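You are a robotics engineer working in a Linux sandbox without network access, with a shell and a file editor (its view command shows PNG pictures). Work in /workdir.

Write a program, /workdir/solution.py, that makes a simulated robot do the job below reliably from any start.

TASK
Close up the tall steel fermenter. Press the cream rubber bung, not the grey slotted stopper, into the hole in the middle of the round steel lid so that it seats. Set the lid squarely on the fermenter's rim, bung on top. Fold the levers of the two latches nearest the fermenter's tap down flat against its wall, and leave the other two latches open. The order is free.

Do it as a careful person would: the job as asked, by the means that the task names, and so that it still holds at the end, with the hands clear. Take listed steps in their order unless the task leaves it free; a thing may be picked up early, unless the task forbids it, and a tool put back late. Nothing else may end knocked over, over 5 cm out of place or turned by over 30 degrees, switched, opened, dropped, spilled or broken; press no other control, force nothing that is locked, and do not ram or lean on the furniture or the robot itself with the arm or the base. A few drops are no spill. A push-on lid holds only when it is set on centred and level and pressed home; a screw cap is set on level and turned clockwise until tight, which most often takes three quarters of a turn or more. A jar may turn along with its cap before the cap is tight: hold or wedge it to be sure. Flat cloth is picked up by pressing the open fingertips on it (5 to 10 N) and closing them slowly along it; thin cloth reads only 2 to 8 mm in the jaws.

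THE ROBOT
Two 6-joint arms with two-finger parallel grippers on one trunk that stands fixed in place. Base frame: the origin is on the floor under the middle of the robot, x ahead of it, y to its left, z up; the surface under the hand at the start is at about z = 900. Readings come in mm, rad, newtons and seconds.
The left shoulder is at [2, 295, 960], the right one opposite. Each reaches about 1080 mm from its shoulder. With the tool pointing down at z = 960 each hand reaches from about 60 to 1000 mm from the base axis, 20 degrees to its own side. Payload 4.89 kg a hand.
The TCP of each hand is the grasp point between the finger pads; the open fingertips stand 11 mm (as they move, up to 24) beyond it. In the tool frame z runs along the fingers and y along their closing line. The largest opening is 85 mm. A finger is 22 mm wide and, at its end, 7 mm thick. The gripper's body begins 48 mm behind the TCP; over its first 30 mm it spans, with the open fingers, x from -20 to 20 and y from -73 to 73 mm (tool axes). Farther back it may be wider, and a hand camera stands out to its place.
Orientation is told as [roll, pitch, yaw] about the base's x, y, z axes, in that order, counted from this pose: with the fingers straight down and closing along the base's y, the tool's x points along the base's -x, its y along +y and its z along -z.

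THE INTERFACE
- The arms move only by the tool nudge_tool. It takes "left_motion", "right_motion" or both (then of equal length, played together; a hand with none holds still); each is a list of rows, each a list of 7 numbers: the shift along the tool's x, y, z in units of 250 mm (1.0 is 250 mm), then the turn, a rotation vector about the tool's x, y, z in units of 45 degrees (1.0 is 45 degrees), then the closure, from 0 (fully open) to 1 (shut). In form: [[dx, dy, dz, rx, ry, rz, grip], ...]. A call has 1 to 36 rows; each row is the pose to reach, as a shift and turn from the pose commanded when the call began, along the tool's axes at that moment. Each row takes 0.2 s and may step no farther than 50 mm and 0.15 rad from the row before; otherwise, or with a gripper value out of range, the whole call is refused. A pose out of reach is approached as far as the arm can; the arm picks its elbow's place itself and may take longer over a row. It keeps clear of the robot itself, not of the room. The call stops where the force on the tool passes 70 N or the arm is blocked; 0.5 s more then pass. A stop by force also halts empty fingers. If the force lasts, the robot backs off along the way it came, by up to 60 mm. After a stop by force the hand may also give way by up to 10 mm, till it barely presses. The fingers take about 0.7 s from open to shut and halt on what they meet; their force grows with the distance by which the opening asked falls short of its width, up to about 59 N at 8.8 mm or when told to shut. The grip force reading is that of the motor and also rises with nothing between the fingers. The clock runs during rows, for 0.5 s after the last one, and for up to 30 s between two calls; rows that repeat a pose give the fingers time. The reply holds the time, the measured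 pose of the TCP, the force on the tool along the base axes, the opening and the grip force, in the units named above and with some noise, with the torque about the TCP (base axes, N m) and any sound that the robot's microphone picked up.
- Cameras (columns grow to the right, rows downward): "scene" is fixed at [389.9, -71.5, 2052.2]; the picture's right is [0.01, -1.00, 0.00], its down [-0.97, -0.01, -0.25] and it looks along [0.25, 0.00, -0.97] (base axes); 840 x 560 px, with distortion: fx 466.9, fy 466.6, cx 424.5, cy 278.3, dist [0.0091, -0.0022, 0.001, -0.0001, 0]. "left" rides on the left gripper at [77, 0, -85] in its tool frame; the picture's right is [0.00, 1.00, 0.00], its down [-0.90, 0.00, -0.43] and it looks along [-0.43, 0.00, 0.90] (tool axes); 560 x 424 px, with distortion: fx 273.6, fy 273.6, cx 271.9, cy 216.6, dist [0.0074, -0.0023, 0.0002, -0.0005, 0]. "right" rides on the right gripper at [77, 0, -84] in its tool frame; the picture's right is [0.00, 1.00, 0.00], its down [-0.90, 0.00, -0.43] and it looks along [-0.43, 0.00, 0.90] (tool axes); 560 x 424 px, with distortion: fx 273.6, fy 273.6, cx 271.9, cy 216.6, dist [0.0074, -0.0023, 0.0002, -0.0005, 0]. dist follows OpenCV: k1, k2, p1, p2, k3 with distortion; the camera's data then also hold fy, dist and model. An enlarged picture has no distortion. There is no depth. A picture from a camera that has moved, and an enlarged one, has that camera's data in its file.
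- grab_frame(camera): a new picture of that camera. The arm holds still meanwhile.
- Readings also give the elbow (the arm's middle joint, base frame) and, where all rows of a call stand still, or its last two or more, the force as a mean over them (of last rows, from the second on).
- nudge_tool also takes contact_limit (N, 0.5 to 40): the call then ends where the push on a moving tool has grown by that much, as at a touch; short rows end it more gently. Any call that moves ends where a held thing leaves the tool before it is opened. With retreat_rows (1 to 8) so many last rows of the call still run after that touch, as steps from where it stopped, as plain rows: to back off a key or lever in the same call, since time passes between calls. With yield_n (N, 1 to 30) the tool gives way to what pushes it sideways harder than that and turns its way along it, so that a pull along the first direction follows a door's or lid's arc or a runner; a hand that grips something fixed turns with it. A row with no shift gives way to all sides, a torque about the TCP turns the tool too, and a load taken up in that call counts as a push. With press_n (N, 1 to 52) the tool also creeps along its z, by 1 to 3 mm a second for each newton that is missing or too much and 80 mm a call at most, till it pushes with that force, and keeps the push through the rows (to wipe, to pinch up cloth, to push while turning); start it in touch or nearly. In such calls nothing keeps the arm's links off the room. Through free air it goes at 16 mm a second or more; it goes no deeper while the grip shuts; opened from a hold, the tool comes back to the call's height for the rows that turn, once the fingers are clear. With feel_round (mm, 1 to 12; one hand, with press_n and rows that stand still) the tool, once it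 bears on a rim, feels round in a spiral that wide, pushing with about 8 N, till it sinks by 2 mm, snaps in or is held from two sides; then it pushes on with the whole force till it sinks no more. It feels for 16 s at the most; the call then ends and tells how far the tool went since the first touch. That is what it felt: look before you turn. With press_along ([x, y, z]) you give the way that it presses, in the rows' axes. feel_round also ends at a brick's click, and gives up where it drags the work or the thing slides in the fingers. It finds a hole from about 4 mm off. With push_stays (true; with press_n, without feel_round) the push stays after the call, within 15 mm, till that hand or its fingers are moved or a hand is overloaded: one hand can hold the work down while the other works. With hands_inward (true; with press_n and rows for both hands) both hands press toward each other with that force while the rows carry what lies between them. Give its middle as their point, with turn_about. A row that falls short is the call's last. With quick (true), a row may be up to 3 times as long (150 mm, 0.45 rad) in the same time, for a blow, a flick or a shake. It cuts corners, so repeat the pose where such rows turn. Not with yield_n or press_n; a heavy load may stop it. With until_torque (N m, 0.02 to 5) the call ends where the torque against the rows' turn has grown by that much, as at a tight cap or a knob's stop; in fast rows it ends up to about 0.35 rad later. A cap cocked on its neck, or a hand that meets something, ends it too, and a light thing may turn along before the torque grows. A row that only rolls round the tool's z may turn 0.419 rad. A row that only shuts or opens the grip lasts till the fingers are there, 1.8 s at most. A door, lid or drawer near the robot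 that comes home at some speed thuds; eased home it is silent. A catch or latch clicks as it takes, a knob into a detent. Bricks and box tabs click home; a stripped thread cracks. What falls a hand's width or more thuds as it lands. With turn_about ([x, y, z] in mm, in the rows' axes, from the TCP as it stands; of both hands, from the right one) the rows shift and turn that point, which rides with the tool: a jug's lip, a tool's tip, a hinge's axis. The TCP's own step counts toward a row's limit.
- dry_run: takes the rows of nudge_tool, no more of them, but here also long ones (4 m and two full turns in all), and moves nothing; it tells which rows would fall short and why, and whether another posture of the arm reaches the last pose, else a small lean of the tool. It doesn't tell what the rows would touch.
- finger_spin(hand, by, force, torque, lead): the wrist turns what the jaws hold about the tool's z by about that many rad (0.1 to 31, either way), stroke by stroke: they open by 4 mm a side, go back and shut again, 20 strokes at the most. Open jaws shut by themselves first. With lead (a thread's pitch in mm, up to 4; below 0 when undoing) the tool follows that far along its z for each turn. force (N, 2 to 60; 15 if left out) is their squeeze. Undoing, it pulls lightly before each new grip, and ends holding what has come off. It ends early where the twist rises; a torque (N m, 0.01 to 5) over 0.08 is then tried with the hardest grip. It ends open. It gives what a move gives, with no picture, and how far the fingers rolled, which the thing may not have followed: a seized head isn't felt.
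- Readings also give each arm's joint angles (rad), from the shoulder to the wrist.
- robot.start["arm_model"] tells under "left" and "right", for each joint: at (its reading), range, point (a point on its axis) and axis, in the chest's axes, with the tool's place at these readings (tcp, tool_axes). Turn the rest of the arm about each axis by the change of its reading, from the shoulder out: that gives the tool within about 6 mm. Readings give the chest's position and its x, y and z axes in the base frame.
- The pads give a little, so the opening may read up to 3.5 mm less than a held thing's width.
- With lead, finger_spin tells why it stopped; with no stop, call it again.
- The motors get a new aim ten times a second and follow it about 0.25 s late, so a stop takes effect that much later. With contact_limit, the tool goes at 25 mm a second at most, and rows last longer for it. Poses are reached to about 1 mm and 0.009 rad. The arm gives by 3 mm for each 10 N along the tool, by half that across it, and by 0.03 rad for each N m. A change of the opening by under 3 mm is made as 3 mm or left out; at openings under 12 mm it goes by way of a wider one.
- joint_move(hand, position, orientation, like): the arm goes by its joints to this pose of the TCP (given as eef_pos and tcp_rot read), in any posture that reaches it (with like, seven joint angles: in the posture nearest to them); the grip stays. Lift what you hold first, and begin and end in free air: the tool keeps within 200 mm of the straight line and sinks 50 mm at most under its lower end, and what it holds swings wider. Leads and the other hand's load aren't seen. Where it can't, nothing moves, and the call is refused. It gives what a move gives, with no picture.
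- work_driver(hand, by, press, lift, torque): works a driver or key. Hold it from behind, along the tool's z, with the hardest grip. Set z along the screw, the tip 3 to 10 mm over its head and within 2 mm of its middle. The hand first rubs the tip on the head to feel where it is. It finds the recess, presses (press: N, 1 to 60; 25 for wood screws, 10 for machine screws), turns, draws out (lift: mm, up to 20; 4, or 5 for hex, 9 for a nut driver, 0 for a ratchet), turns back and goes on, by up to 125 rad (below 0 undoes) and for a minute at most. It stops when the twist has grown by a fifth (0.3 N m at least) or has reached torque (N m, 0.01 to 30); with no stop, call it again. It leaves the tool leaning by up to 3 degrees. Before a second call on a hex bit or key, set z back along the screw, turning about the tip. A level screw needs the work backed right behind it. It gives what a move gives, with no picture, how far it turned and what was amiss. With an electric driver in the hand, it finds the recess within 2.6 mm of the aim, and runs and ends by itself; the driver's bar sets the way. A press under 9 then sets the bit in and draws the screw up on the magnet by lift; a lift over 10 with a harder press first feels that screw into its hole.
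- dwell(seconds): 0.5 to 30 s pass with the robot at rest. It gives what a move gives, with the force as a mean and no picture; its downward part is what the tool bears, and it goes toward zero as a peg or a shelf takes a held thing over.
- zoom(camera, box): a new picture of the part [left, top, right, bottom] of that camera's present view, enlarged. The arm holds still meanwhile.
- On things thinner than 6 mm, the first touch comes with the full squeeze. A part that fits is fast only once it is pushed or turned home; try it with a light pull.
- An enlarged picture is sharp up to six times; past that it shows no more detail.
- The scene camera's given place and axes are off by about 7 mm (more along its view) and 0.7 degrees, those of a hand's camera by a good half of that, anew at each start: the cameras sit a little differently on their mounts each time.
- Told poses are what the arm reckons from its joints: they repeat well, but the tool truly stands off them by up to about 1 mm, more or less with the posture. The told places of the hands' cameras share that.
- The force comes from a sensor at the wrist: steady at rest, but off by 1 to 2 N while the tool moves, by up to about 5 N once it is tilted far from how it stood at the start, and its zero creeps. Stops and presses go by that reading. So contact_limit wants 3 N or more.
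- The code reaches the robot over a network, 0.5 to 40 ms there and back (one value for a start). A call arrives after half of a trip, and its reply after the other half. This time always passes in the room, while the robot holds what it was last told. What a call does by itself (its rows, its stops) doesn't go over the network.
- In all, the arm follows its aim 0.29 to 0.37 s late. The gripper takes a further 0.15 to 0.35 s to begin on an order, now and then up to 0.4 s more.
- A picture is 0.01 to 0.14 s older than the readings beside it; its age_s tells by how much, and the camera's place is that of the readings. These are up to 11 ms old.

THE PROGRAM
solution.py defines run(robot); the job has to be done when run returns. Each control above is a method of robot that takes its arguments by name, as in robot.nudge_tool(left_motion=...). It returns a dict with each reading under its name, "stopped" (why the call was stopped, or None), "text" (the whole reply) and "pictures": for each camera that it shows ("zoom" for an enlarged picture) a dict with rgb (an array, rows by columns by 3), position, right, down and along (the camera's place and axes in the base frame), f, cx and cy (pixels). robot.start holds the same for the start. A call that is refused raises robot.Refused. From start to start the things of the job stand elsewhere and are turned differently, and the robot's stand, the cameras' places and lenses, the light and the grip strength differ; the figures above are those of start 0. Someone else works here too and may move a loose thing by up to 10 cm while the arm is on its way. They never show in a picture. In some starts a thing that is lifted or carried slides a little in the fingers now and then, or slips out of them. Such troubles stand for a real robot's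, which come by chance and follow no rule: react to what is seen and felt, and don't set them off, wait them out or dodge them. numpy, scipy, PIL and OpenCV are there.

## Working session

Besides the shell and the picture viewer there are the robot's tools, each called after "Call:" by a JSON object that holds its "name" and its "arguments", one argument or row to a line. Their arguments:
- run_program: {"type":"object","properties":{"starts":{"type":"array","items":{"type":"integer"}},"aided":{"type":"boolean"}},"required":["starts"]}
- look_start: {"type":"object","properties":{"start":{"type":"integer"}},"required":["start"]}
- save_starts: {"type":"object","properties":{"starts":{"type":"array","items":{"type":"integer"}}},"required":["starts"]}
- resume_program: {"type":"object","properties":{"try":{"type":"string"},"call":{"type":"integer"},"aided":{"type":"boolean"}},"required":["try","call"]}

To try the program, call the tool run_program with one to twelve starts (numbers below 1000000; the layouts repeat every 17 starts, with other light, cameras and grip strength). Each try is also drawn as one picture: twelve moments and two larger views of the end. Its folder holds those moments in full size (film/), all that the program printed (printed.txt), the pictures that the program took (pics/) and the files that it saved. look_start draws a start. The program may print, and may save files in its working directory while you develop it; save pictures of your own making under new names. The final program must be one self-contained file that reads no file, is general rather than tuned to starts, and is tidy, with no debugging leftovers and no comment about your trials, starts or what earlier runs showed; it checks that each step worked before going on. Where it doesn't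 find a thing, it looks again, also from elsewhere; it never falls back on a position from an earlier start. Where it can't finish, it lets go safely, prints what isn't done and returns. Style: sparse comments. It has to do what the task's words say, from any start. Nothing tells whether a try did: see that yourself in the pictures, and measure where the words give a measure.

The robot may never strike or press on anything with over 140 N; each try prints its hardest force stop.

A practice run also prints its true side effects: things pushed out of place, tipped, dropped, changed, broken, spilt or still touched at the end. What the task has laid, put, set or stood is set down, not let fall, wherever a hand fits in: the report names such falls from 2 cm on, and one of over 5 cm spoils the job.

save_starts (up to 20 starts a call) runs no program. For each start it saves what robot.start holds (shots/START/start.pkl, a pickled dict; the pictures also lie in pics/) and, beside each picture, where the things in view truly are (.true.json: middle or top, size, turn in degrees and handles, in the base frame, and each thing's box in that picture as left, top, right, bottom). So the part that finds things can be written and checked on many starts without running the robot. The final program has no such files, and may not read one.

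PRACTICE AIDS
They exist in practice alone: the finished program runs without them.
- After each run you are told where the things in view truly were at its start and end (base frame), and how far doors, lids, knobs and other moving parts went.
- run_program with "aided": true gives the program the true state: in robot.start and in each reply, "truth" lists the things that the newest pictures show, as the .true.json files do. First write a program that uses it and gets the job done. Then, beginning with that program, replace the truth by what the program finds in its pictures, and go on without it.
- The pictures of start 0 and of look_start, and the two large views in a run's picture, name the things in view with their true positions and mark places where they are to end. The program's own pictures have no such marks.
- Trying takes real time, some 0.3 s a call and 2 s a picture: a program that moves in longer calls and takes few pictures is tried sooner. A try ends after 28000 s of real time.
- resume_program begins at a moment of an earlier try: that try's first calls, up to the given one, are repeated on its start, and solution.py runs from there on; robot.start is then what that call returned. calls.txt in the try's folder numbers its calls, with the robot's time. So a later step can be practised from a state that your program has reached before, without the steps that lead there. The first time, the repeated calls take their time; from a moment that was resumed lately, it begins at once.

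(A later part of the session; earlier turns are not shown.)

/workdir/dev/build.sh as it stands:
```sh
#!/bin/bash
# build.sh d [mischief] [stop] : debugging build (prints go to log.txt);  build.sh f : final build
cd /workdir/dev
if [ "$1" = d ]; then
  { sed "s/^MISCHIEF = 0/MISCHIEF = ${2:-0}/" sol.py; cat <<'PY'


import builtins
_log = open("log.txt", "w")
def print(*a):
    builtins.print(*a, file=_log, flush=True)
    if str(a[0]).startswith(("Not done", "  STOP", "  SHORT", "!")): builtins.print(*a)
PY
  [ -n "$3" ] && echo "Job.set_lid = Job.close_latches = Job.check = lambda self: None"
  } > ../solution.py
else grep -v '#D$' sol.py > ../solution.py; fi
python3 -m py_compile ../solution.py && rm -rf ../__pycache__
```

```bash
cd /workdir/dev; sed -n 420,780p sol.py
```

```text
class Arm:
    def __init__(self, link, name):
        start = link.robot.start
        self.link, self.name = link, name
        self.side = 1 if name == "left" else -1
        self.base = np.add(start["arm_model"][name]["point"][0], start["chest position"])
        self.home = np.array([300.0, 430.0 * self.side, 1300.0])
        self.grip = 1 - min(self.reading("width") / 85, 1.0)
        self.mount = None

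    def reading(self, key):
        return np.array(self.link.reply[f"{self.name}_{key}"], float)

    @property
    def position(self):
        return self.reading("eef_pos")

    @property
    def axes(self):
        return Rot.from_euler("xyz", self.reading("tcp_rot")).as_matrix() @ tool()

    @property
    def holding(self):
        """Whether the bung is between the fingers."""
        return self.reading("grip_force") > 1.5 and 27 < self.reading("width") < 39

    def bearing(self, point):
        return azimuth(point - self.base)

    def sideways(self, tilt):
        """Tool axes with the wrist leaning out to the arm's own side; the camera is underneath if tilt > 0."""
        return tool(-90 * self.side * np.sign(tilt), tilt)

    def follow(self, poses, **options):
        """Runs through the poses in one call; returns why it stopped early, if it did."""
        origin, frame = self.position, self.axes
        rows = [[*map(float, (position - origin) @ frame / 250),
                 *map(float, Rot.from_matrix(frame.T @ axes).as_rotvec() / (np.pi / 4)), float(self.grip)]
                for position, axes in poses]
        return self.link.call("nudge_tool", **{f"{self.name}_motion": rows}, **options)

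    def go(self, position, axes=None, step=40.0, turn=0.12, **options):
        """Moves straight to a pose and settles there; returns why it stopped early, if it did."""
        axes = self.axes if axes is None else axes
        for _ in range(4):
            origin, frame = self.position, self.axes
            twist = Rot.from_matrix(frame.T @ axes).as_rotvec()
            count = int(max(np.linalg.norm(position - origin) / step, np.linalg.norm(twist) / turn)) + 1
            shares = np.minimum(np.arange(1, count + 3) / count, 1)[:36]
            stop = self.follow([(origin + (position - origin) * share,
                                 frame @ Rot.from_rotvec(twist * share).as_matrix()) for share in shares], **options)
            if stop or np.linalg.norm(self.position - position) < 5 and shares[-1] == 1:
                return stop
        print("  SHORT", self.name, position, self.position)  #D
        return "out of reach"

    def lift(self, height, **options):
        return self.go(self.position + height * UP, **options)

    def lower_to_touch(self, position, axes, force=4.0):
        """Creeps down to position; tells whether it met something on the way."""
        return bool(self.go(position, axes, step=2.5, contact_limit=force))

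    def jaws(self, opening):
        self.grip = 1 - opening / 85
        for _ in range(3):
            if not self.follow([(self.position, self.axes)] * 3):
                break

    def release(self, rise):
        self.jaws(READY)
        self.lift(rise)

    def press(self, touch, axes):
        """Presses down hard with shut fingers if they meet something at about this place; tells whether they did."""
        self.jaws(0)
        self.go(touch + 8 * UP, axes, step=15, contact_limit=6)
        met = self.lower_to_touch(touch - 5 * UP, axes) and self.position[2] < touch[2] + 3
        self.show(f"touch {met} {touch}")  #D
        if met:
            # The arm gives more along the tool than across it.
            self.follow([(self.position, axes)] * 14, press_n=52, press_along=unit(-UP @ axes * [1, 1, 1.4]).tolist())
            self.show("pressed")  #D
        self.go(touch + 40 * UP, axes)
        return met

    def steady_force(self):
        self.link.call("dwell", seconds=0.5)
        return self.reading("wrist_force")

    def park(self):
        if np.linalg.norm(self.position - self.home) > 10:
            if self.position[2] < self.home[2] - 200:
                self.go(at_height(self.position, self.home[2] - 180))
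            self.go(self.home, tool())

    def sight(self, finder, guess, reach=130):
        """Finds a mark in the hand camera, first in the whole picture, then enlarged; gives place and view."""
        wide = self.link.picture(self.name, self.mount)
        for place in finder(wide, guess, reach)[:3]:
            near = self.link.enlarged(self.name, wide.box(place, 4), self.mount)
            for exact in finder(near, place, 4)[:1]:
                return exact, near
        return None, None

    def show(self, tag):  #D
        r = self.reading  #D
        print(f"  {tag} t={self.link.reply['time']}", self.name, r("eef_pos"), np.degrees(r("tcp_rot")), "F", r("wrist_force"), "T", 100 * r("torque"), "w", r("width"), "g", r("grip_force"))  #D
  #D

class Job:
    def __init__(self, robot):
        self.link = Link(robot)
        self.left, self.right = Arm(self.link, "left"), Arm(self.link, "right")
        self.table = BENCH[2]
        self.lid = self.bung = self.spot = self.before = None
        self.rim = self.seen_rim = self.latches = None

    def park(self):
        self.left.park()
        self.right.park()

    def let_go(self):
        for arm in (self.left, self.right):
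            if arm.holding:
                arm.lower_to_touch(at_height(arm.position, self.table + 20), arm.axes, 7)
                arm.release(60)
        self.park()

    def use(self, arm):
        (self.right if arm is self.left else self.left).park()
        return arm

    def arm_for(self, point):
        return self.use(self.left if point[1] > 0 else self.right)

    def keep_off(self, position, distance=300.0):
        """The nearest place that is at least this far from the fermenter's axis."""
        return position + max(distance - apart(position, self.rim), 0) * radial(azimuth(position - self.rim))

    def in_front(self, place):
        """Whether a place lies between the robot and the fermenter, with room for a hand."""
        return (self.rim - place) @ unit(self.rim * FLAT) > 235 and place[0] > 220 and abs(place[1]) < 550

    # Looking

    def scene(self, centre, width):
        """An enlarged scene picture that shows at least this many mm around centre."""
        wide = self.link.picture("scene")
        return self.link.enlarged("scene", wide.box(centre, wide.size[1] * wide.pixel_size(centre) / width))

    def overviews(self):
        """Views of the bench: from the scene camera, then from the hands."""
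        self.park()
        yield self.link.picture("scene")
        for arm in (self.left, self.right):
            self.use(arm)
            for y in (0, 250 * arm.side):
                arm.go(np.array([420, y, self.table + 480]), tool(0, 5))
                yield self.link.picture(arm.name, arm.mount)
        self.park()
        yield self.link.picture("scene")

    def search(self, finder, height, what):
        for view in self.overviews():
            for place in finder(view, at_height(BENCH, self.table + height), 600):
                if finder is find_rim or self.in_front(place):
                    return place
        raise Trouble(f"{what} was not found")

    def fix_mount(self, arm, finder, guess):
        """Sights one mark from several sides and solves for the camera's mount and the mark's place."""
        sights = []
        for turn, tilt, where in MOUNT_VIEWS:
            axes = tool(arm.bearing(guess) + turn, tilt)
            arm.go(self.keep_off(guess - axes @ where), axes)
            place, view = arm.sight(finder, guess)
            if place is not None:
                sights.append((view.pic, view.project(place)))
                guess = place
            elif not sights:
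                return None

        def misses(x):
            views = [(View(pic, x[:6]), uv) for pic, uv in sights]
            return np.concatenate([(view.project(x[6:]) - uv) * view.pixel_size(x[6:]) / 0.3 for view, uv in views]
                                  + [x[:3] / [4, 4, 8], x[3:6] / 0.008])

        fit = least_squares(misses, np.r_[np.zeros(6), guess], x_scale=[1] * 3 + [0.002] * 3 + [1] * 3)
        print("  MOUNT", arm.name, len(sights), fit.x[:3], np.degrees(fit.x[3:6]), "mark", fit.x[6:], "res", np.abs(fit.fun).max().round(2))  #D
        if len(sights) >= 5 and np.abs(fit.fun).max() < 4:
            arm.mount = fit.x[:6]
            return fit.x[6:]
        return guess

    def prepare(self, arm, finder, height, guess, what):
        """Makes sure that the arm's camera is fixed; returns the mark's place."""
        for _ in range(4):
            if arm.mount is not None:
                return guess
            place = self.fix_mount(arm, finder, guess)
            guess = self.search(finder, height, what) if place is None else place
        raise Trouble(f"{what} could not be measured")

    def hover(self, arm, finder, height, guess):
        """Brings the open hand just above a mark; returns its exact place, or None if it isn't there."""
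        arm.jaws(READY)
        guess = at_height(guess, self.table + height)
        clearance = 65 if apart(arm.position, guess) < 20 else 170
        for _ in range(6):
            arm.go(self.keep_off(guess + clearance * UP, 260), tool())
            place, _ = arm.sight(finder, guess)
            if place is None and clearance > 100:
                return None
            if place is not None and clearance < 100 and apart(place, guess) < 15:
                return place
            clearance, guess = (170, guess) if place is None else (65, place)
        return None

    # The bung

    def free_spot(self):
        """A place on the bench where the bung can be put down."""
        away = radial(azimuth(self.spot - self.lid))
        return at_height(self.spot + max(LID_RADIUS + 50 - apart(self.spot, self.lid), 0) * away, self.table)

    def put_down(self, arm, axes, middle):
        """Sets the held bung, whose middle is at this place in the tool frame, on the bench."""
        target = self.free_spot() - axes @ middle
        clear = max(arm.position[2], target[2] + LID_HEIGHT + 25)
        if not (arm.go(at_height(arm.position, clear), step=15)
                or arm.go(at_height(target, clear), tool(), step=20, turn=0.1)
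                or arm.go(at_height(target, clear), axes, turn=0.1)):
            arm.lower_to_touch(target + 9 * UP, axes, 3)
        arm.show("put down")  #D
        self.link.picture(arm.name)  #D
        self.bung = arm.position + arm.axes @ middle
        arm.release(70)
        arm.go(arm.position, tool())

    def stray_places(self):
        """Where a bung that has got away may be, likeliest first."""
        last = at_height(self.bung, self.table + BUNG_HEIGHT)
        if self.bung[2] < self.table + 50:
            yield last
        self.park()
        view = self.scene(last, 600)
        fits = [fit for fit in match_tumbled(view, last, 280) if self.in_front(fit[0])]
        fits.sort(key=lambda fit: -fit[1] - 0.3 * np.tanh(change(self.before, view, fit[0]) / 0.1))
        note("changed", [(p, s, change(self.before, view, p)) for p, s, k in fits[:4]])  #D
        yield from [fit[0] for fit in fits[:5]] + [last]
        for view in self.overviews():
            yield from [fit[0] for fit in match_tumbled(view, last, 350) if self.in_front(fit[0])][:2]

    def study_bung(self, arm, place):
        """The middle and axis of the bung near this place, seen from four sides; None if it isn't there."""
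        self.use(arm)
        for _ in range(2):
            views = []
            for heading, aside in ((0, 0), (-75, -40), (75, -40), (0, 25)):
                axes = tool(heading)
                arm.go(self.keep_off(place - axes @ [aside, 0, 150], 280), axes)
                box = self.link.picture(arm.name, arm.mount).box(place, 3)
                views.append(self.link.enlarged(arm.name, box, arm.mount))
            middle, axis, score = fit_bung(views, place)
            print("  STUDY", place, middle, axis * 100, np.degrees(np.arccos(-axis[2])).round(), round(score, 2))  #D
            if score + 0.1 * np.mean([view.glare for view in views]) < 0.68 or not 9 < middle[2] - self.table < 50:
                return None
            if apart(middle, place) < 28:
                return middle, axis
            place = at_height(middle, place[2])
        return None

    def right_bung(self, arm, middle, axis):
        """Takes a tumbled bung and puts it down upright, or on its side if it stood on its head."""
        lean = np.degrees(np.arccos(np.clip(-axis[2], -1, 1)))
        way = azimuth(axis) if lean > 5 else 0.0
        if lean > 135:
            take, leave = arm.sideways(-50), arm.sideways(40)
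        elif angle_between(way, arm.bearing(middle)) < 100:
            take, leave = tool(way), arm.sideways(-min(lean, 60))
        else:
            take, leave = tool(way + 180), arm.sideways(min(lean, 45))
        target = middle - take @ [0, 0, 15]
        arm.go(target + 100 * UP, tool())
        arm.go(target + 50 * UP, take)
        if arm.go(target, take, step=5, contact_limit=4):
            arm.lift(6)
        held = (middle - arm.position) @ arm.axes
        arm.jaws(LIGHT_GRIP - 1)
        arm.show("tumbled gripped")  #D
        self.link.picture(arm.name)  #D
        if arm.holding:
            self.put_down(arm, leave, held)
        else:
            arm.release(70)

    def recover_bung(self, arm):
        """Gets a stray bung to stand upright; tells whether it sits in the hole."""
        for _ in range(8):
            arm.release(30)
            pose = next(filter(None, (self.study_bung(arm, place) for place in self.stray_places())), None)
            if pose is None:
                raise Trouble("the bung was lost")
            self.bung, axis = pose
            height = self.bung[2] + BUNG_HEIGHT / 2 - self.table
            if axis[2] < -0.85 and abs(height - BUNG_HEIGHT) < 4.5:
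                return False
            if axis[2] < -0.98 and abs(height - RESTING_HEIGHT) < 3 and apart(self.bung, self.lid) < 10:
                return True
            self.right_bung(arm, self.bung, axis)
        raise Trouble("the bung would not stand upright")

    def pick_bung(self, arm):
        top = self.hover(arm, find_free_bung, BUNG_HEIGHT, self.bung)
        if top is None:
            return False
        self.bung = top
        if not arm.go(top - tool() @ BUNG_IN_HAND, tool(), step=10, contact_limit=6):
            arm.jaws(LIGHT_GRIP)
            arm.show("bung gripped")  #D
            if arm.holding:
                return True
        arm.release(60)
        return False

    def held_bung(self, arm):
        """The place of the held bung's top in the tool frame."""
        place, _ = arm.sight(find_bung, arm.position + arm.axes @ BUNG_IN_HAND, 15)
        print("  held", None if place is None else (place - arm.position) @ arm.axes)  #D
        return None if place is None else (place - arm.position) @ arm.axes

    def carry_to_hole(self, arm, carry):
        """Brings the held bung to where the hand camera has the hole in clear view; tells whether it sees it."""
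        for offset in ([45, 0, 0], [45, 0, 0], [-20, 0, 50], [45, 0, 0], [45, 0, 0]):
            if arm.go(at_height(self.lid, carry) + offset, tool(), step=20) or not arm.holding:
                return False
            hole, _ = arm.sight(find_hole, self.lid)
            if hole is not None:
                moved, self.lid = apart(hole, self.lid), hole
                if moved < 15 and offset[2] == 0:
                    return True
        return False

    def insert_bung(self, arm):
        carry = self.table + LID_HEIGHT + BUNG_HEIGHT + BUNG_IN_HAND[2] + 8
        arm.go(at_height(arm.position, carry), tool(), step=15)
        arm.show("bung lifted")  #D
        self.mischief(arm)  #D
        for aside in ((0, 0, 0), (1.2, 0, 0), (-1.2, 0, 0), (0, 1.2, 0), (0, -1.2, 0)):
            held = self.held_bung(arm) if arm.holding and self.carry_to_hole(arm, carry) else None
            arm.show("bung carried")  #D
            if held is None:
                break
            seat = at_height(self.lid, self.table + RESTING_HEIGHT) + aside - tool() @ held
            if arm.go(at_height(seat, carry - 1), tool(), step=15) or arm.go(at_height(seat, carry - 3), tool()):
                break
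            arm.show("above hole")  #D
            self.held_bung(arm)  #D
            arm.lower_to_touch(seat - 1.5 * UP, tool(), 3)
            arm.show(f"inserted {seat}")  #D
```

```bash
cd /workdir/dev; sed -n 780,1115p sol.py
```

```text
            arm.show(f"inserted {seat}")  #D
            if arm.position[2] < seat[2] + 5 and arm.holding:
                arm.release(45)
                self.bung = self.lid
                return True
            arm.go(at_height(arm.position, carry), tool())
        self.bung = arm.position
        if arm.holding:
            self.put_down(arm, tool(), BUNG_IN_HAND + BUNG_HEIGHT / 2 * UP)
            self.lid = self.search(find_hole, HOLE_HEIGHT, "the lid")
        return False

    def mischief(self, arm):  #D
        if MISCHIEF not in (1, 2, 5) or getattr(self, "dropped", 0): return  #D
        self.dropped = 1  #D
        rng = np.random.default_rng(int(abs(arm.mount.sum()) * 1e6))  #D
        spot = self.lid + rng.uniform(20, 220) * radial(azimuth(self.spot - self.lid) + rng.uniform(-40, 40))  #D
        arm.go(at_height(spot, arm.position[2] + 5 + 15 * (MISCHIEF > 1)), arm.sideways(rng.uniform(-70, -45)) if MISCHIEF > 1 else tool(rng.uniform(-90, 90)))  #D
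        arm.jaws(READY); arm.lift(30); arm.go(arm.position, tool())  #D
  #D
    def press_bung(self, arm):
        """Presses the bung in the hole home; tells whether it was there to be pressed."""
        for heading in (0, -60 * arm.side):
            top = self.hover(arm, find_bung, RESTING_HEIGHT, self.bung)
            if top is None:
                return False
            self.bung, axes = top, tool(heading)
            if not arm.press(top - axes @ SHUT_TIP, axes):
                return False
            if self.link.last_heard("snap", "pop") == "snap":
                break
        return True

    def work_bung_in(self, arm, in_hole):
        for _ in range(6):
            if (in_hole or self.pick_bung(arm) and self.insert_bung(arm)) and self.press_bung(arm):
                return
            in_hole = self.recover_bung(arm)
        raise Trouble("the bung did not go in")

    def seat_bung(self):
        self.rim = self.search(find_rim, RIM_HEIGHT, "the fermenter")
        self.lid = self.search(find_hole, HOLE_HEIGHT, "the lid")
        self.spot = self.bung = self.search(find_free_bung, BUNG_HEIGHT, "the bung")
        self.before = self.scene((self.lid + self.spot) / 2, 700)
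        arm = self.arm_for(self.bung)
        self.lid = self.prepare(arm, find_hole, HOLE_HEIGHT, self.lid, "the lid")
        self.table = self.lid[2] - HOLE_HEIGHT
        self.work_bung_in(arm, False)

    # The lid. The scene camera compares lid and rim in its own frame, in which the rim is at seen_rim.

    def fermenter_view(self):
        return self.scene(self.rim - 50 * UP, 540)

    def measure_fermenter(self):
        self.park()
        scales = np.arange(0.96, 1.041, 0.005)
        for width in (540, 480, 620):
            self.rim = self.search(find_rim, RIM_HEIGHT, "the fermenter")
            self.park()
            view = self.scene(self.rim - 50 * UP, width)
            outlines = scaled(rim_outline(azimuth(self.rim - view.origin)), scales)
            self.rim, score, number = match(view, self.rim, outlines, 25, 0.5)[0]
            self.seen_rim = view.origin + (self.rim - view.origin) / scales[number]
            self.latches = find_latches(view, self.seen_rim)
            print("  RIM", self.rim, round(score, 2), round(scales[number], 3), self.seen_rim, np.array(self.latches))  #D
            if score > 0.6 and self.latches:
                return
        raise Trouble("the fermenter's rim, latches and tap could not be made out")

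    def offset(self, outline, expected, reach=35):
        """How far a round thing is from where it is expected, counted from the rim; None if it isn't seen."""
        centre = self.seen_rim + expected
        for width in (440, 540):
            view = self.scene(centre, width + 2 * max(reach - 35, 0))
            outlines = scaled(outline(azimuth(centre - view.origin)), np.arange(0.99, 1.011, 0.005))
            place, score, number = match(view, centre, outlines, reach, 0.5)[0]
            print("  OFFSET", outline.__name__, expected, place - centre, round(score, 2), number)  #D
            if score > 0.5:
                return place - centre
        return None

    def bung_over_rim(self):
        """Place and line of sight of the bung, counted from where it should end; None if it isn't up there."""
        view = self.fermenter_view()
        centre = self.seen_rim + (SEATED_HEIGHT - LID_OVERLAP) * UP
        for place in find_bung(view, centre, 115):
            if apart(place, centre) < 115:
                return place - centre, (view.origin - place) / (view.origin - place)[2]
        return None

    def bung_on_bench(self, arm):
        for _ in range(3):
            self.bung = self.prepare(arm, find_bung, SEATED_HEIGHT, self.bung, "the bung in the lid")
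            top = self.hover(arm, find_bung, SEATED_HEIGHT, self.bung)
            if top is not None:
                self.bung, self.lid = top, at_height(top, self.table + HOLE_HEIGHT)
                return top
            self.bung = self.search(find_bung, SEATED_HEIGHT, "the bung in the lid")
        raise Trouble("the lid could not be measured")

    def grip_lid(self, arm, top, sight=UP):
        """Feels for the lid beside the bung, whose top lies on the line of sight, and lifts it a little by the
        bung. Gives the place of the lid's foot in the tool frame, or None if the lid hasn't come along."""
        axes = tool(arm.bearing(top) - 20 * arm.side * (top[2] < self.table + 100), LID_TILT)
        arm.jaws(READY)
        for _ in range(3):
            touch = top - (SEATED_HEIGHT - LID_HEIGHT - 4) * UP - axes @ LOWER_CORNER
            arm.go(touch + 50 * UP, axes)
            if not (arm.go(touch + 8 * UP, axes, step=10, contact_limit=4)
                    or arm.lower_to_touch(touch - 10 * UP, axes, 3)):
                break
            arm.show(f"lid touch {touch}")  #D
            higher = arm.position[2] - touch[2]
            top = top + higher * sight
            if abs(higher) > 3:
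                continue
            arm.go(at_height(touch, arm.position[2] + 4.2), axes)
            empty = arm.steady_force()
            arm.jaws(0)
            held = (top - SEATED_HEIGHT * UP - arm.position) @ arm.axes
            arm.show("lid gripped")  #D
            arm.lift(15, step=4)
            weight = (empty - arm.steady_force())[2]
            arm.show(f"lid lifted {weight:.1f}")  #D
            if arm.holding and weight > 2.2:
                return held
            if arm.holding:
                arm.lower_to_touch(arm.position - 16 * UP, axes)
            break
        arm.release(50)
        return None

    def carry_lid(self, arm, held, foot, axes, **options):
        if arm.go(foot - axes @ held, axes, **options) or not arm.holding:
            raise Mishap

    def aim_lid(self, arm, held):
        """Corrects the rim's place by where the held lid is seen; gives the size of the correction."""
        error = self.offset(lid_outline, arm.position + arm.axes @ held - self.rim)
        if error is None:
            raise Mishap
        self.rim = self.rim - error
        return np.linalg.norm(error)

    def before_rim(self):
        """The place beside the fermenter where the lid goes up and down."""
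        return self.rim + LIFT_DISTANCE * radial(azimuth(self.lid - self.rim)) + LID_CLEARANCE * UP

    def raise_lid(self, arm, held):
        """Brings the lid from the bench, or off the fermenter, to where both it and the rim can be seen."""
        foot, aside = arm.position + arm.axes @ held, self.before_rim()
        clear = self.keep_off(foot, LIFT_DISTANCE) if foot[2] < self.table + 100 else at_height(foot, aside[2])
        self.carry_lid(arm, held, clear, arm.axes, step=15)
        self.carry_lid(arm, held, aside, tool(arm.bearing(self.rim), LID_TILT), step=25, turn=0.08)
        arm.show("lid up")  #D
        self.lid_mischief(arm, 3)  #D
        moved = self.offset(rim_outline, 0 * UP)
        if moved is None or np.linalg.norm(moved) > 15:
            raise Mishap
        self.rim, self.seen_rim = self.rim + moved, self.seen_rim + moved
        self.aim_lid(arm, held)

    def lower_lid(self, arm, held):
        axes = tool(arm.bearing(self.rim), LID_TILT)
        self.carry_lid(arm, held, self.rim + LID_CLEARANCE * UP, axes, step=25)
        arm.show("lid over")  #D
        self.lid_mischief(arm, 4)  #D
        self.aim_lid(arm, held)
        for _ in range(4):
            self.carry_lid(arm, held, self.rim + 8 * UP, axes, step=10)
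            if self.aim_lid(arm, held) > 4:
                continue
            self.carry_lid(arm, held, self.rim + 5 * UP, axes)
            arm.lower_to_touch(self.rim - (LID_OVERLAP + 10) * UP - axes @ held, axes, 7)
            arm.show(f"lid down {arm.position + arm.axes @ held - self.rim}")  #D
            if arm.holding:
                self.aim_lid(arm, held)
            if not arm.holding or apart(arm.position + arm.axes @ held, self.rim) < 2:
                arm.release(45)
                return
        raise Mishap

    def put_lid_back(self, arm, held):
        foot, aside = arm.position + arm.axes @ held, self.before_rim()
        if apart(foot, self.rim) < LIFT_DISTANCE - 20 and foot[2] > self.table + 100:
            arm.go(at_height(foot, aside[2]) - arm.axes @ held, step=10)
            arm.go(aside - arm.axes @ held, step=25)
        foot = at_height(arm.position + arm.axes @ held, self.table)
        if not arm.go(foot + 25 * UP - arm.axes @ held, step=20):
            arm.lower_to_touch(foot - 10 * UP - arm.axes @ held, arm.axes, 7)
        self.bung = foot
        arm.release(50)

    def popped(self):
        return self.link.last_heard("snap", "pop") == "pop"

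    def reseat_bung(self):
        """Presses the bung home again, up on the fermenter, if it was heard to pop out of its seat."""
        for _ in range(3):
            aloft = self.bung_over_rim() if self.popped() else None
            if aloft is None:
                return
            arm = self.arm_for(self.rim)
            axes = tool(arm.bearing(self.rim), LID_TILT)
            touch = self.rim + (RESTING_HEIGHT - LID_OVERLAP) * UP + aloft[0] - axes @ SHUT_CORNER
            arm.go(touch + 50 * UP, axes)
            arm.press(touch, axes)
            arm.park()

    def lid_is_on(self):
        error = self.offset(lid_outline, -LID_OVERLAP * UP)
        return error is not None and np.linalg.norm(error) < 3

    def set_lid(self):
        aloft = None
        for _ in range(6):
            if aloft is None:
                self.measure_fermenter()
                arm = self.arm_for(self.rim)
                held = self.grip_lid(arm, self.bung_on_bench(arm))
                if held is None:
                    self.work_bung_in(arm, True)
                    continue
            else:
                held = self.grip_lid(arm, self.rim + (SEATED_HEIGHT - LID_OVERLAP) * UP + aloft[0], aloft[1])
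            try:
                if held is not None:
                    self.raise_lid(arm, held)
                    self.lower_lid(arm, held)
            except Mishap:
                print("! mishap", self.link.reply["time"], arm.holding)  #D
                if arm.holding:
                    self.put_lid_back(arm, held)
                else:
                    self.bung = arm.position
                    arm.release(45)
            self.park()
            jolted = self.popped()
            self.reseat_bung()
            aloft = self.bung_over_rim()
            print("  ALOFT", aloft)  #D
            if not jolted and aloft is not None and np.linalg.norm(aloft[0]) < 5 and self.lid_is_on():
                return
        raise Trouble("the lid would not sit on the rim")

    def lid_mischief(self, arm, kind):  #D
        if MISCHIEF not in (kind, kind + 2) or getattr(self, "lid_dropped", 0): return  #D
        self.lid_dropped = 1  #D
        rng = np.random.default_rng(int(abs(arm.mount.sum()) * 1e6))  #D
        if kind == 4: arm.go(arm.position + rng.uniform(8, 70) * radial(rng.uniform(120, 240)))  #D
        else: arm.lift(-rng.uniform(0, 250))  #D
        arm.jaws(READY)  #D
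        raise Mishap  #D
  #D
    # The latches

    def fold(self, latch, inward):
        """Pushes a lever down along its arc with shut fingers; tells whether it clicked home."""
        out = radial(latch)
        arm = self.arm_for(out)
        axes = tool(latch - 180, LATCH_TILT)
        pivot = self.rim + (PIVOT_RADIUS - inward) * out - PIVOT_DEPTH * UP

        def at(angle):
            way = radial(angle) * (38 + 0.14 * max(angle, 0))
            return pivot + way[0] * out + way[1] * UP - axes @ UPPER_CORNER

        arm.grip = 1.0
        clicked = False
        log = []  #D
        if not (arm.go(at(38) + 50 * out + 30 * UP, axes) or arm.go(at(38), axes, step=10, contact_limit=6)):
            free = arm.steady_force()
            for angle in (24, 10, -10, -30, -42, -52, -58, -63, -67, -71, -75, -79):
                clicks = self.link.sounds.count("click")
                stop = arm.go(at(angle), axes, step=3)
                clicked = self.link.sounds.count("click") > clicks
                log.append((angle, float(round((arm.reading("wrist_force") - free) @ out, 1)), float(round((arm.reading("wrist_force") - free)[2], 1))))  #D
                if stop or clicked and angle < -45 or (arm.reading("wrist_force") - free) @ out > 6:
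                    break
        print("  FOLD", latch, log)  #D
        arm.go(arm.position + 50 * out, step=10)
        arm.lift(100)
        arm.park()
        return clicked

    def follow_fermenter(self):
        """Keeps up with the lidded fermenter if it has been shifted."""
        shift = self.offset(lid_outline, -LID_OVERLAP * UP, 110)
        if shift is None:
            raise Trouble("the lid is no longer seen on the fermenter")
        if np.linalg.norm(shift) > 4:
            self.rim, self.seen_rim = self.rim + shift, self.seen_rim + shift
            self.latches = find_latches(self.fermenter_view(), self.seen_rim) or self.latches

    def lever_showing(self, number):
        return match_around(self.fermenter_view(), self.seen_rim, LEVER_TIP, self.latches)[number]

    def close_latch(self, number):
        """Tells whether the lever clicked and stayed down: it is out of sight, or a second push finds it shut."""
        showing, clicked = self.lever_showing(number), False
        for inward in (0, 4, -2):
            self.follow_fermenter()
            before, clicked = clicked, self.fold(self.latches[number], inward)
            print("  LEVER", number, clicked, showing.round(2), self.lever_showing(number).round(2))  #D
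            if before and not clicked or clicked and self.lever_showing(number) < max(0.7 * showing, 0.35):
                return True
        return False

    def close_latches(self):
        self.latches = find_latches(self.fermenter_view(), self.seen_rim) or self.latches
        shut = [self.close_latch(number) for number in (0, 1)]
        if not all(shut):
            raise Trouble(f"{shut.count(False)} of the two did not click shut")

    def check(self):
        self.reseat_bung()
        if self.popped():
            raise Trouble("the bung has come out of its seat")
        if not self.lid_is_on():
            raise Trouble("the lid is no longer seen where it was set on the rim")


def run(robot):
    job = Job(robot)
    steps = {"seating the bung": job.seat_bung, "setting the lid on": job.set_lid,
             "folding the latches": job.close_latches, "making sure that lid and bung still sit": job.check}
    try:
        for name in list(steps):
            steps[name]()
            del steps[name]
    except (Trouble, robot.Refused) as trouble:
        print(f"Not done: {', '.join(steps)} ({trouble}).")
        for camera in ("left", "right", "scene"): job.link.picture(camera)  #D
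        job.let_go()
```

```bash
cd /workdir/dev; ./build.sh f; ls ../runs | tail -12; grep -v -E '^     (hole|cream|rim|bung) ' ../runs/030_start334/log.txt | sed -n '/RIM/,$p' | cut -c1-260; sed -n 120,175p ../runs/030_start334/calls.txt | cut -c1-160
```

```text
028_start205
029_start205
030_start202
030_start316
030_start324
030_start325
030_start329
030_start334
031_start334
032_start334
033_start334
034_start334
  RIM [ 874.3  -75.3 1217.3] 0.88 1.005 [ 872.8  -75.6 1221.5] [235.5 145.5 325.5  55.5]
      TRUE 76.5 drilled bung [459.0, -104.0, 930.0] 0 [918.0, 943.0]
  MOUNT right 6 [ 4.4  0.3 -8.2] [-0.4  0.1  0.1] mark [ 459.1 -104.7  943. ] res 1.11
  lid touch [ 454.2 -113.1  951.5] t=104.0 right [ 454.8 -112.8  951.6] [ -0.1 -50.2  58.5] F [-0.9 -1.8  1.6] T [ 7. -4.  3.] w 60.3 g 0.3
  lid gripped t=108.1 right [ 453.6 -113.4  955.7] [ -0.1 -49.7  58.5] F [-0.3 -1.9  0. ] T [16. -4.  6.] w 35.6 g 50.3
  lid lifted 3.9 t=110.9 right [ 453.4 -113.5  970.7] [  0.  -49.9  58.4] F [-1.2 -1.8 -4.4] T [ 10. -11.  -3.] w 35.6 g 49.4
  lid up t=116.0 right [ 505.4 -104.3 1314.4] [  0.2 -50.2  22.9] F [-1.2 -1.7 -3.7] T [ 8. -1. 11.] w 35.6 g 49.6
      TRUE 116.0 fermenter lid [515.0, -100.0, 1274.0] 1 [1257.0, 1291.0]
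      TRUE 116.0 drilled bung [515.0, -100.0, 1289.0] 1 [1277.0, 1302.0]
  OFFSET rim_outline [0. 0. 0.] [0.1 0.1 0. ] 0.87 2
  OFFSET lid_outline [-358.8  -25.    41.9] [  7.7 -12.7   0. ] 0.72 2
  lid over t=120.6 right [ 857.3  -67.3 1312.8] [ -0.4 -49.9  23.9] F [-1.6 -1.4 -3.9] T [ 6. -6.  6.] w 35.6 g 49.9
      TRUE 120.6 fermenter lid [867.0, -63.0, 1272.0] 0 [1256.0, 1289.0]
      TRUE 120.6 drilled bung [867.0, -63.0, 1288.0] 0 [1275.0, 1300.0]
  OFFSET lid_outline [ 0.6 -1.1 40.3] [-0.4  1.3  0. ] 0.79 2
      TRUE 122.8 fermenter lid [866.0, -63.0, 1240.0] 0 [1224.0, 1256.0]
      TRUE 122.8 drilled bung [866.0, -63.0, 1255.0] 0 [1243.0, 1268.0]
  OFFSET lid_outline [-0.9  0.4  8. ] [-0.  -0.1  0. ] 0.72 1
  lid down [ 0.5  0.1 -5.4] t=126.4 right [ 857.4  -67.9 1267.1] [  0.  -50.3  24.1] F [-1.5 -1.5 -1.4] T [ 5. -8.  8.] w 35.6 g 49.7
      TRUE 126.4 fermenter lid [867.0, -63.0, 1227.0] 0 [1211.0, 1242.0]
      TRUE 126.4 drilled bung [867.0, -63.0, 1242.0] 0 [1229.0, 1255.0]
  OFFSET lid_outline [ 0.5  0.1 -5.4] [-0.5 -0.7  0. ] 0.72 2
  ALOFT (array([-0.3,  0.3,  0. ]), array([-0.4, -0.1,  1. ]))
  OFFSET lid_outline [-0. -0. -6.] [ 0.3 -0.5  0. ] 0.76 2
  FITTINGS levers 0.61 55.75 tap 200.0 0.47 0.09
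  OFFSET lid_outline [-0. -0. -6.] [ 0.2 -0.4  0. ] 0.78 2
   157.5 heard: click
  FOLD 235.75 [(24, -0.4, 0.3), (10, 0.6, 0.3), (-10, -0.4, 0.2), (-30, 0.1, 0.6), (-42, 0.2, -0.1), (-52, -0.1, 0.2), (-58, -0.1, 0.4), (-63, 0.5, -0.2)]
      TRUE 164.8 fermenter lid [869.0, -58.0, 1227.0] 0 [1211.0, 1242.0]
      TRUE 164.8 fermenter rim [868.0, -63.0, 1217.0] None None
  LEVER 0 True 0.76 0.21
  OFFSET lid_outline [-0. -0. -6.] [3.1 5.6 0. ] 0.78 1
  FITTINGS levers 0.34 53.25 tap 202.5 0.42 0.09
   189.1 heard: click
  FOLD 145.75 [(24, -0.3, 0.3), (10, 0.5, 0.5), (-10, 0.6, 0.2), (-30, 0.0, -0.3), (-42, 0.5, 0.5), (-52, 0.3, 0.2), (-58, 0.4, 0.1), (-63, 0.2, -0.2), (-67, 0.6, -0.2)]
  LEVER 1 True 0.6 0.03
  OFFSET lid_outline [-0. -0. -6.] [-1.2 -0.5  0. ] 0.76 2
120 135.0 s zoom
121 135.0 s grab_frame
122 135.1 s zoom
123 139.2 s nudge_tool
124 142.6 s nudge_tool
125 143.6 s dwell
126 145.4 s nudge_tool
127 147.2 s nudge_tool
128 149.3 s nudge_tool
129 151.3 s nudge_tool
130 153.0 s nudge_tool
131 154.6 s nudge_tool
132 156.1 s nudge_tool
133 157.5 s nudge_tool
134 159.8 s nudge_tool
135 161.4 s nudge_tool
136 164.8 s nudge_tool
137 164.8 s grab_frame
138 164.9 s zoom
139 164.9 s grab_frame
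140 164.9 s zoom
141 165.0 s grab_frame
142 165.0 s zoom
143 165.0 s grab_frame
144 165.1 s zoom
145 165.6 s grab_frame
146 165.7 s zoom
147 169.5 s nudge_tool
148 172.9 s nudge_tool
149 173.9 s dwell
150 175.7 s nudge_tool
151 177.6 s nudge_tool
152 179.6 s nudge_tool
153 181.7 s nudge_tool
154 183.3 s nudge_tool
155 184.9 s nudge_tool
156 186.4 s nudge_tool
157 187.6 s nudge_tool
158 189.1 s nudge_tool
159 191.1 s nudge_tool
160 192.8 s nudge_tool
161 196.6 s nudge_tool
162 196.6 s grab_frame
163 196.6 s zoom
164 196.7 s grab_frame
165 196.7 s zoom
166 196.7 s grab_frame
167 196.7 s zoom
```

```bash
cd /workdir/runs; for d in 02[0-9]_start* 030_start*; do [ -f $d/log.txt ] && echo $d $(grep -E '^  held' $d/log.txt | sed 's/  held//' | tr -d '\n' | cut -c1-260); done; grep -v -E '^     (hole|cream|rim|bung) ' 030_start329/log.txt | sed -n '1,60p' | cut -c1-200
```

```text
020_start111 [-1.1 0.4 12. ] [-0.5 0.2 12. ]
020_start112 [-0.3 -0.5 12. ] [ 0.2 -0.4 12. ]
020_start115 [-0.1 1.1 12. ] [ 0.2 0.7 12. ]
020_start116 [-0.1 0.5 12. ] [ 0.2 0.2 12. ]
024_start205 [ 0.2 -1.1 12. ] [-0.2 -1.4 12. ]
025_start205
026_start205
027_start205
028_start205
029_start205
030_start202 [-1.1 -0.7 12. ] [-1.1 -0.5 12. ]
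030_start316 [-0.1 0.5 12. ] [ 0.1 0.4 12. ]
030_start324 [-1.6 -0.6 12. ] [-0.7 -0.6 12. ]
030_start325 [-0.3 0.6 12. ] [-0.1 0.2 12. ]
030_start329 [-2.6 1. 12. ] [-2.5 0.9 12. ] [-2.4 0.7 12. ] [-2.8 0.8 12. ] [-2.3 1. 12. ] [-6.3 0.9 12. ] [-6.6 1. 12. ] [-6.1 1.2 12. ] [-6. 1.3 12. ] [-6.3 1.1 12. ] [ 0.3 1. 12. ] [ 0.9 0.8 12. ]
030_start334 [-0.3 1.1 12. ] [ 0.1 1.3 12. ]
      TRUE 5.2 fermenter lid [419.0, -150.0, 915.0] 0 [900.0, 931.0]
      TRUE 5.2 fermenter rim [817.0, -63.0, 1217.0] None None
      TRUE 10.3 drilled bung [450.0, 130.0, 912.0] 0 [900.0, 925.0]
  MOUNT left 6 [ 0.3 -1.1  4.2] [-0.2  0.2 -0.2] mark [ 419.1 -149.7  929.3] res 0.52
  bung gripped t=36.1 left [450.3 130.5 937.2] [0.3 0.1 0.2] F [ 0.5 -0.5  1.2] T [7. 8. 2.] w 34.4 g 9.1
  bung lifted t=37.8 left [450.2 130.6 976. ] [-0.2 -0.1 -0.3] F [-0.1  0.3  0. ] T [-5. -1.  0.] w 34.4 g 9.4
      TRUE 41.9 drilled bung [464.0, -149.0, 954.0] 3 [940.0, 967.0]
      TRUE 41.9 drilled bung [464.0, -149.0, 954.0] 3 [940.0, 968.0]
  held [-2.6  1.  12. ]
  bung carried t=41.9 left [ 463.9 -149.7  975.7] [0.  0.  0.2] F [ 0.7  0.1 -0.2] T [-1.  9.  0.] w 34.4 g 9.2
  above hole t=45.6 left [ 416.7 -150.5  973.9] [0.  0.  0.2] F [0.6 0.3 0.4] T [-4.  8.  1.] w 35.6 g 13.4
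      TRUE 45.6 drilled bung [417.0, -150.0, 952.0] 3 [939.0, 966.0]
  held [-2.5  0.9 12. ]
  inserted [ 416.5 -150.6  955.9] t=47.5 left [ 416.8 -150.6  965.1] [0.  0.  0.2] F [ 0.8 -0.5  1. ] T [5. 8. 2.] w 35.6 g 13.4
      TRUE 50.5 drilled bung [464.0, -149.0, 954.0] 3 [941.0, 968.0]
  held [-2.4  0.7 12. ]
  bung carried t=50.5 left [ 464.  -149.9  976.1] [ 0.   0.  -0.3] F [-0.2 -0.2  0.4] T [ 2. -4.  2.] w 35.6 g 13.1
  above hole t=54.3 left [ 417.6 -150.6  972.3] [0.  0.  0.2] F [0.5 0.3 0.6] T [-4.  7.  0.] w 35.6 g 13.5
      TRUE 54.3 drilled bung [417.0, -150.0, 951.0] 3 [937.0, 964.0]
  held [-2.8  0.8 12. ]
  inserted [ 418.  -150.4  955.9] t=56.1 left [ 417.9 -150.8  964.5] [0.  0.  0.2] F [0.2 0.  0.9] T [-2. -2.  2.] w 35.6 g 13.7
      TRUE 59.1 drilled bung [464.0, -148.0, 954.0] 4 [940.0, 968.0]
      TRUE 59.1 drilled bung [463.0, -148.0, 954.0] 4 [940.0, 968.0]
  held [-2.3  1.  12. ]
  bung carried t=59.1 left [ 464.  -149.2  975.5] [ 0.   0.  -0.3] F [-0.4  0.2 -0.5] T [-4. -7.  1.] w 35.6 g 13.3
  above hole t=62.8 left [ 415.5 -149.9  973.6] [0.  0.  0.2] F [ 0.4  0.5 -0.1] T [-7.  6.  1.] w 35.6 g 12.8
      TRUE 62.8 drilled bung [415.0, -149.0, 956.0] 4 [942.0, 970.0]
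  held [-6.3  0.9 12. ]
  inserted [ 415.3 -150.3  955.9] t=65.0 left [ 415.8 -150.5  961.4] [0.  0.  0.2] F [1.1 0.2 0.7] T [-6. 10.  1.] w 35.6 g 13.4
      TRUE 68.0 drilled bung [463.0, -149.0, 958.0] 4 [944.0, 972.0]
  held [-6.6  1.  12. ]
  bung carried t=68.0 left [ 463.7 -149.4  975.5] [0.  0.1 0.2] F [ 0.2  0.1 -0.1] T [-2.  2.  0.] w 35.6 g 12.9
  above hole t=71.7 left [ 413.2 -150.1  973.3] [-0.1  0.   0.2] F [ 0.3 -0.2 -0.2] T [3. 5. 2.] w 35.6 g 13.2
      TRUE 71.7 drilled bung [413.0, -149.0, 956.0] 4 [942.0, 970.0]
  held [-6.1  1.2 12. ]
  inserted [ 412.5 -149.2  955.9] t=73.9 left [ 412.  -149.   961.7] [-0.1  0.   0.2] F [ 0.8 -0.4  0.5] T [3. 9. 2.] w 35.6 g 12.7
      TRUE 76.9 drilled bung [464.0, -149.0, 959.0] 4 [945.0, 973.0]
      TRUE 76.9 drilled bung [464.0, -149.0, 959.0] 4 [945.0, 972.0]
  held [-6.   1.3 12. ]
  bung carried t=76.9 left [ 464.  -149.4  976.3] [ 0.  -0.4  0.2] F [ 0.5  0.3 -0.4] T [-6.  7.  0.] w 35.6 g 12.8
  above hole t=80.6 left [ 412.9 -152.2  973.3] [0.  0.1 0.2] F [ 0.7 -0.1 -0.1] T [0. 8. 1.] w 35.6 g 12.8
      TRUE 80.6 drilled bung [412.0, -151.0, 956.0] 4 [942.0, 970.0]
  held [-6.3  1.1 12. ]
  inserted [ 412.7 -151.7  955.9] t=82.7 left [ 413.  -152.2  961.7] [-0.1  0.1  0.2] F [ 0.4 -0.2  1.6] T [1. 4. 1.] w 35.6 g 12.5
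  put down t=95.3 left [447.5 124.6 933.2] [-0.1  0.3 -0.2] F [ 0.2 -0.1  0.3] T [2. 1. 2.] w 35.6 g 13.0
      TRUE 95.3 drilled bung [447.0, 125.0, 916.0] 4 [902.0, 930.0]
      TRUE 110.8 drilled bung [447.0, 127.0, 913.0] 0 [900.0, 925.0]
     fit (([447.4 128.1 912.6] [  9.1   8.2 -99.2] 0.882) ([447.9 127.  916.5] [-11.7 -13.1  98.4] 0.542) ([446.7 127.  912.5] [  3.4  -0.4 -99.9] 0.918) ([448.5 126.3 917.1] [-21.5  -2.   97.6] 0.506
  STUDY [447.4 124.6 925.1] [446.7 127.  912.5] [  3.4  -0.4 -99.9] 2.0 0.92
  bung gripped t=142.5 left [447.2 127.5 937.6] [ 0.2 -0.1  0. ] F [0.8 0.7 0.4] T [-11.  10.   1.] w 34.4 g 9.9
  bung lifted t=144.2 left [446.6 127.6 976.3] [-0.2  0.2  0. ] F [ 0.6  1.2 -0.3] T [-18.   8.   0.] w 34.4 g 9.6
      TRUE 148.2 drilled bung [463.0, -158.0, 950.0] 1 [937.0, 963.0]
      TRUE 148.2 drilled bung [463.0, -158.0, 950.0] 1 [938.0, 963.0]
  held [ 0.3  1.  12. ]
  bung carried t=148.2 left [ 463.8 -158.3  975.3] [-0.2  0.2  0. ] F [-0.1  0.7 -1.2] T [-11.   1.   2.] w 34.4 g 9.3
  above hole t=151.7 left [ 419.9 -150.   973. ] [0.  0.1 0. ] F [ 0.5 -0.3  0. ] T [4. 5. 2.] w 35.6 g 15.0
      TRUE 151.7 drilled bung [419.0, -150.0, 948.0] 1 [935.0, 961.0]
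  held [ 0.9  0.8 12. ]
  inserted [ 419.6 -150.2  955.9] t=154.2 left [ 419.7 -150.7  956.6] [0.  0.1 0. ] F [-0.5  0.4  0.9] T [-2. -6.  2.] w 35.6 g 15.0
      TRUE 159.9 drilled bung [419.0, -151.0, 932.0] 0 [919.0, 944.0]
```

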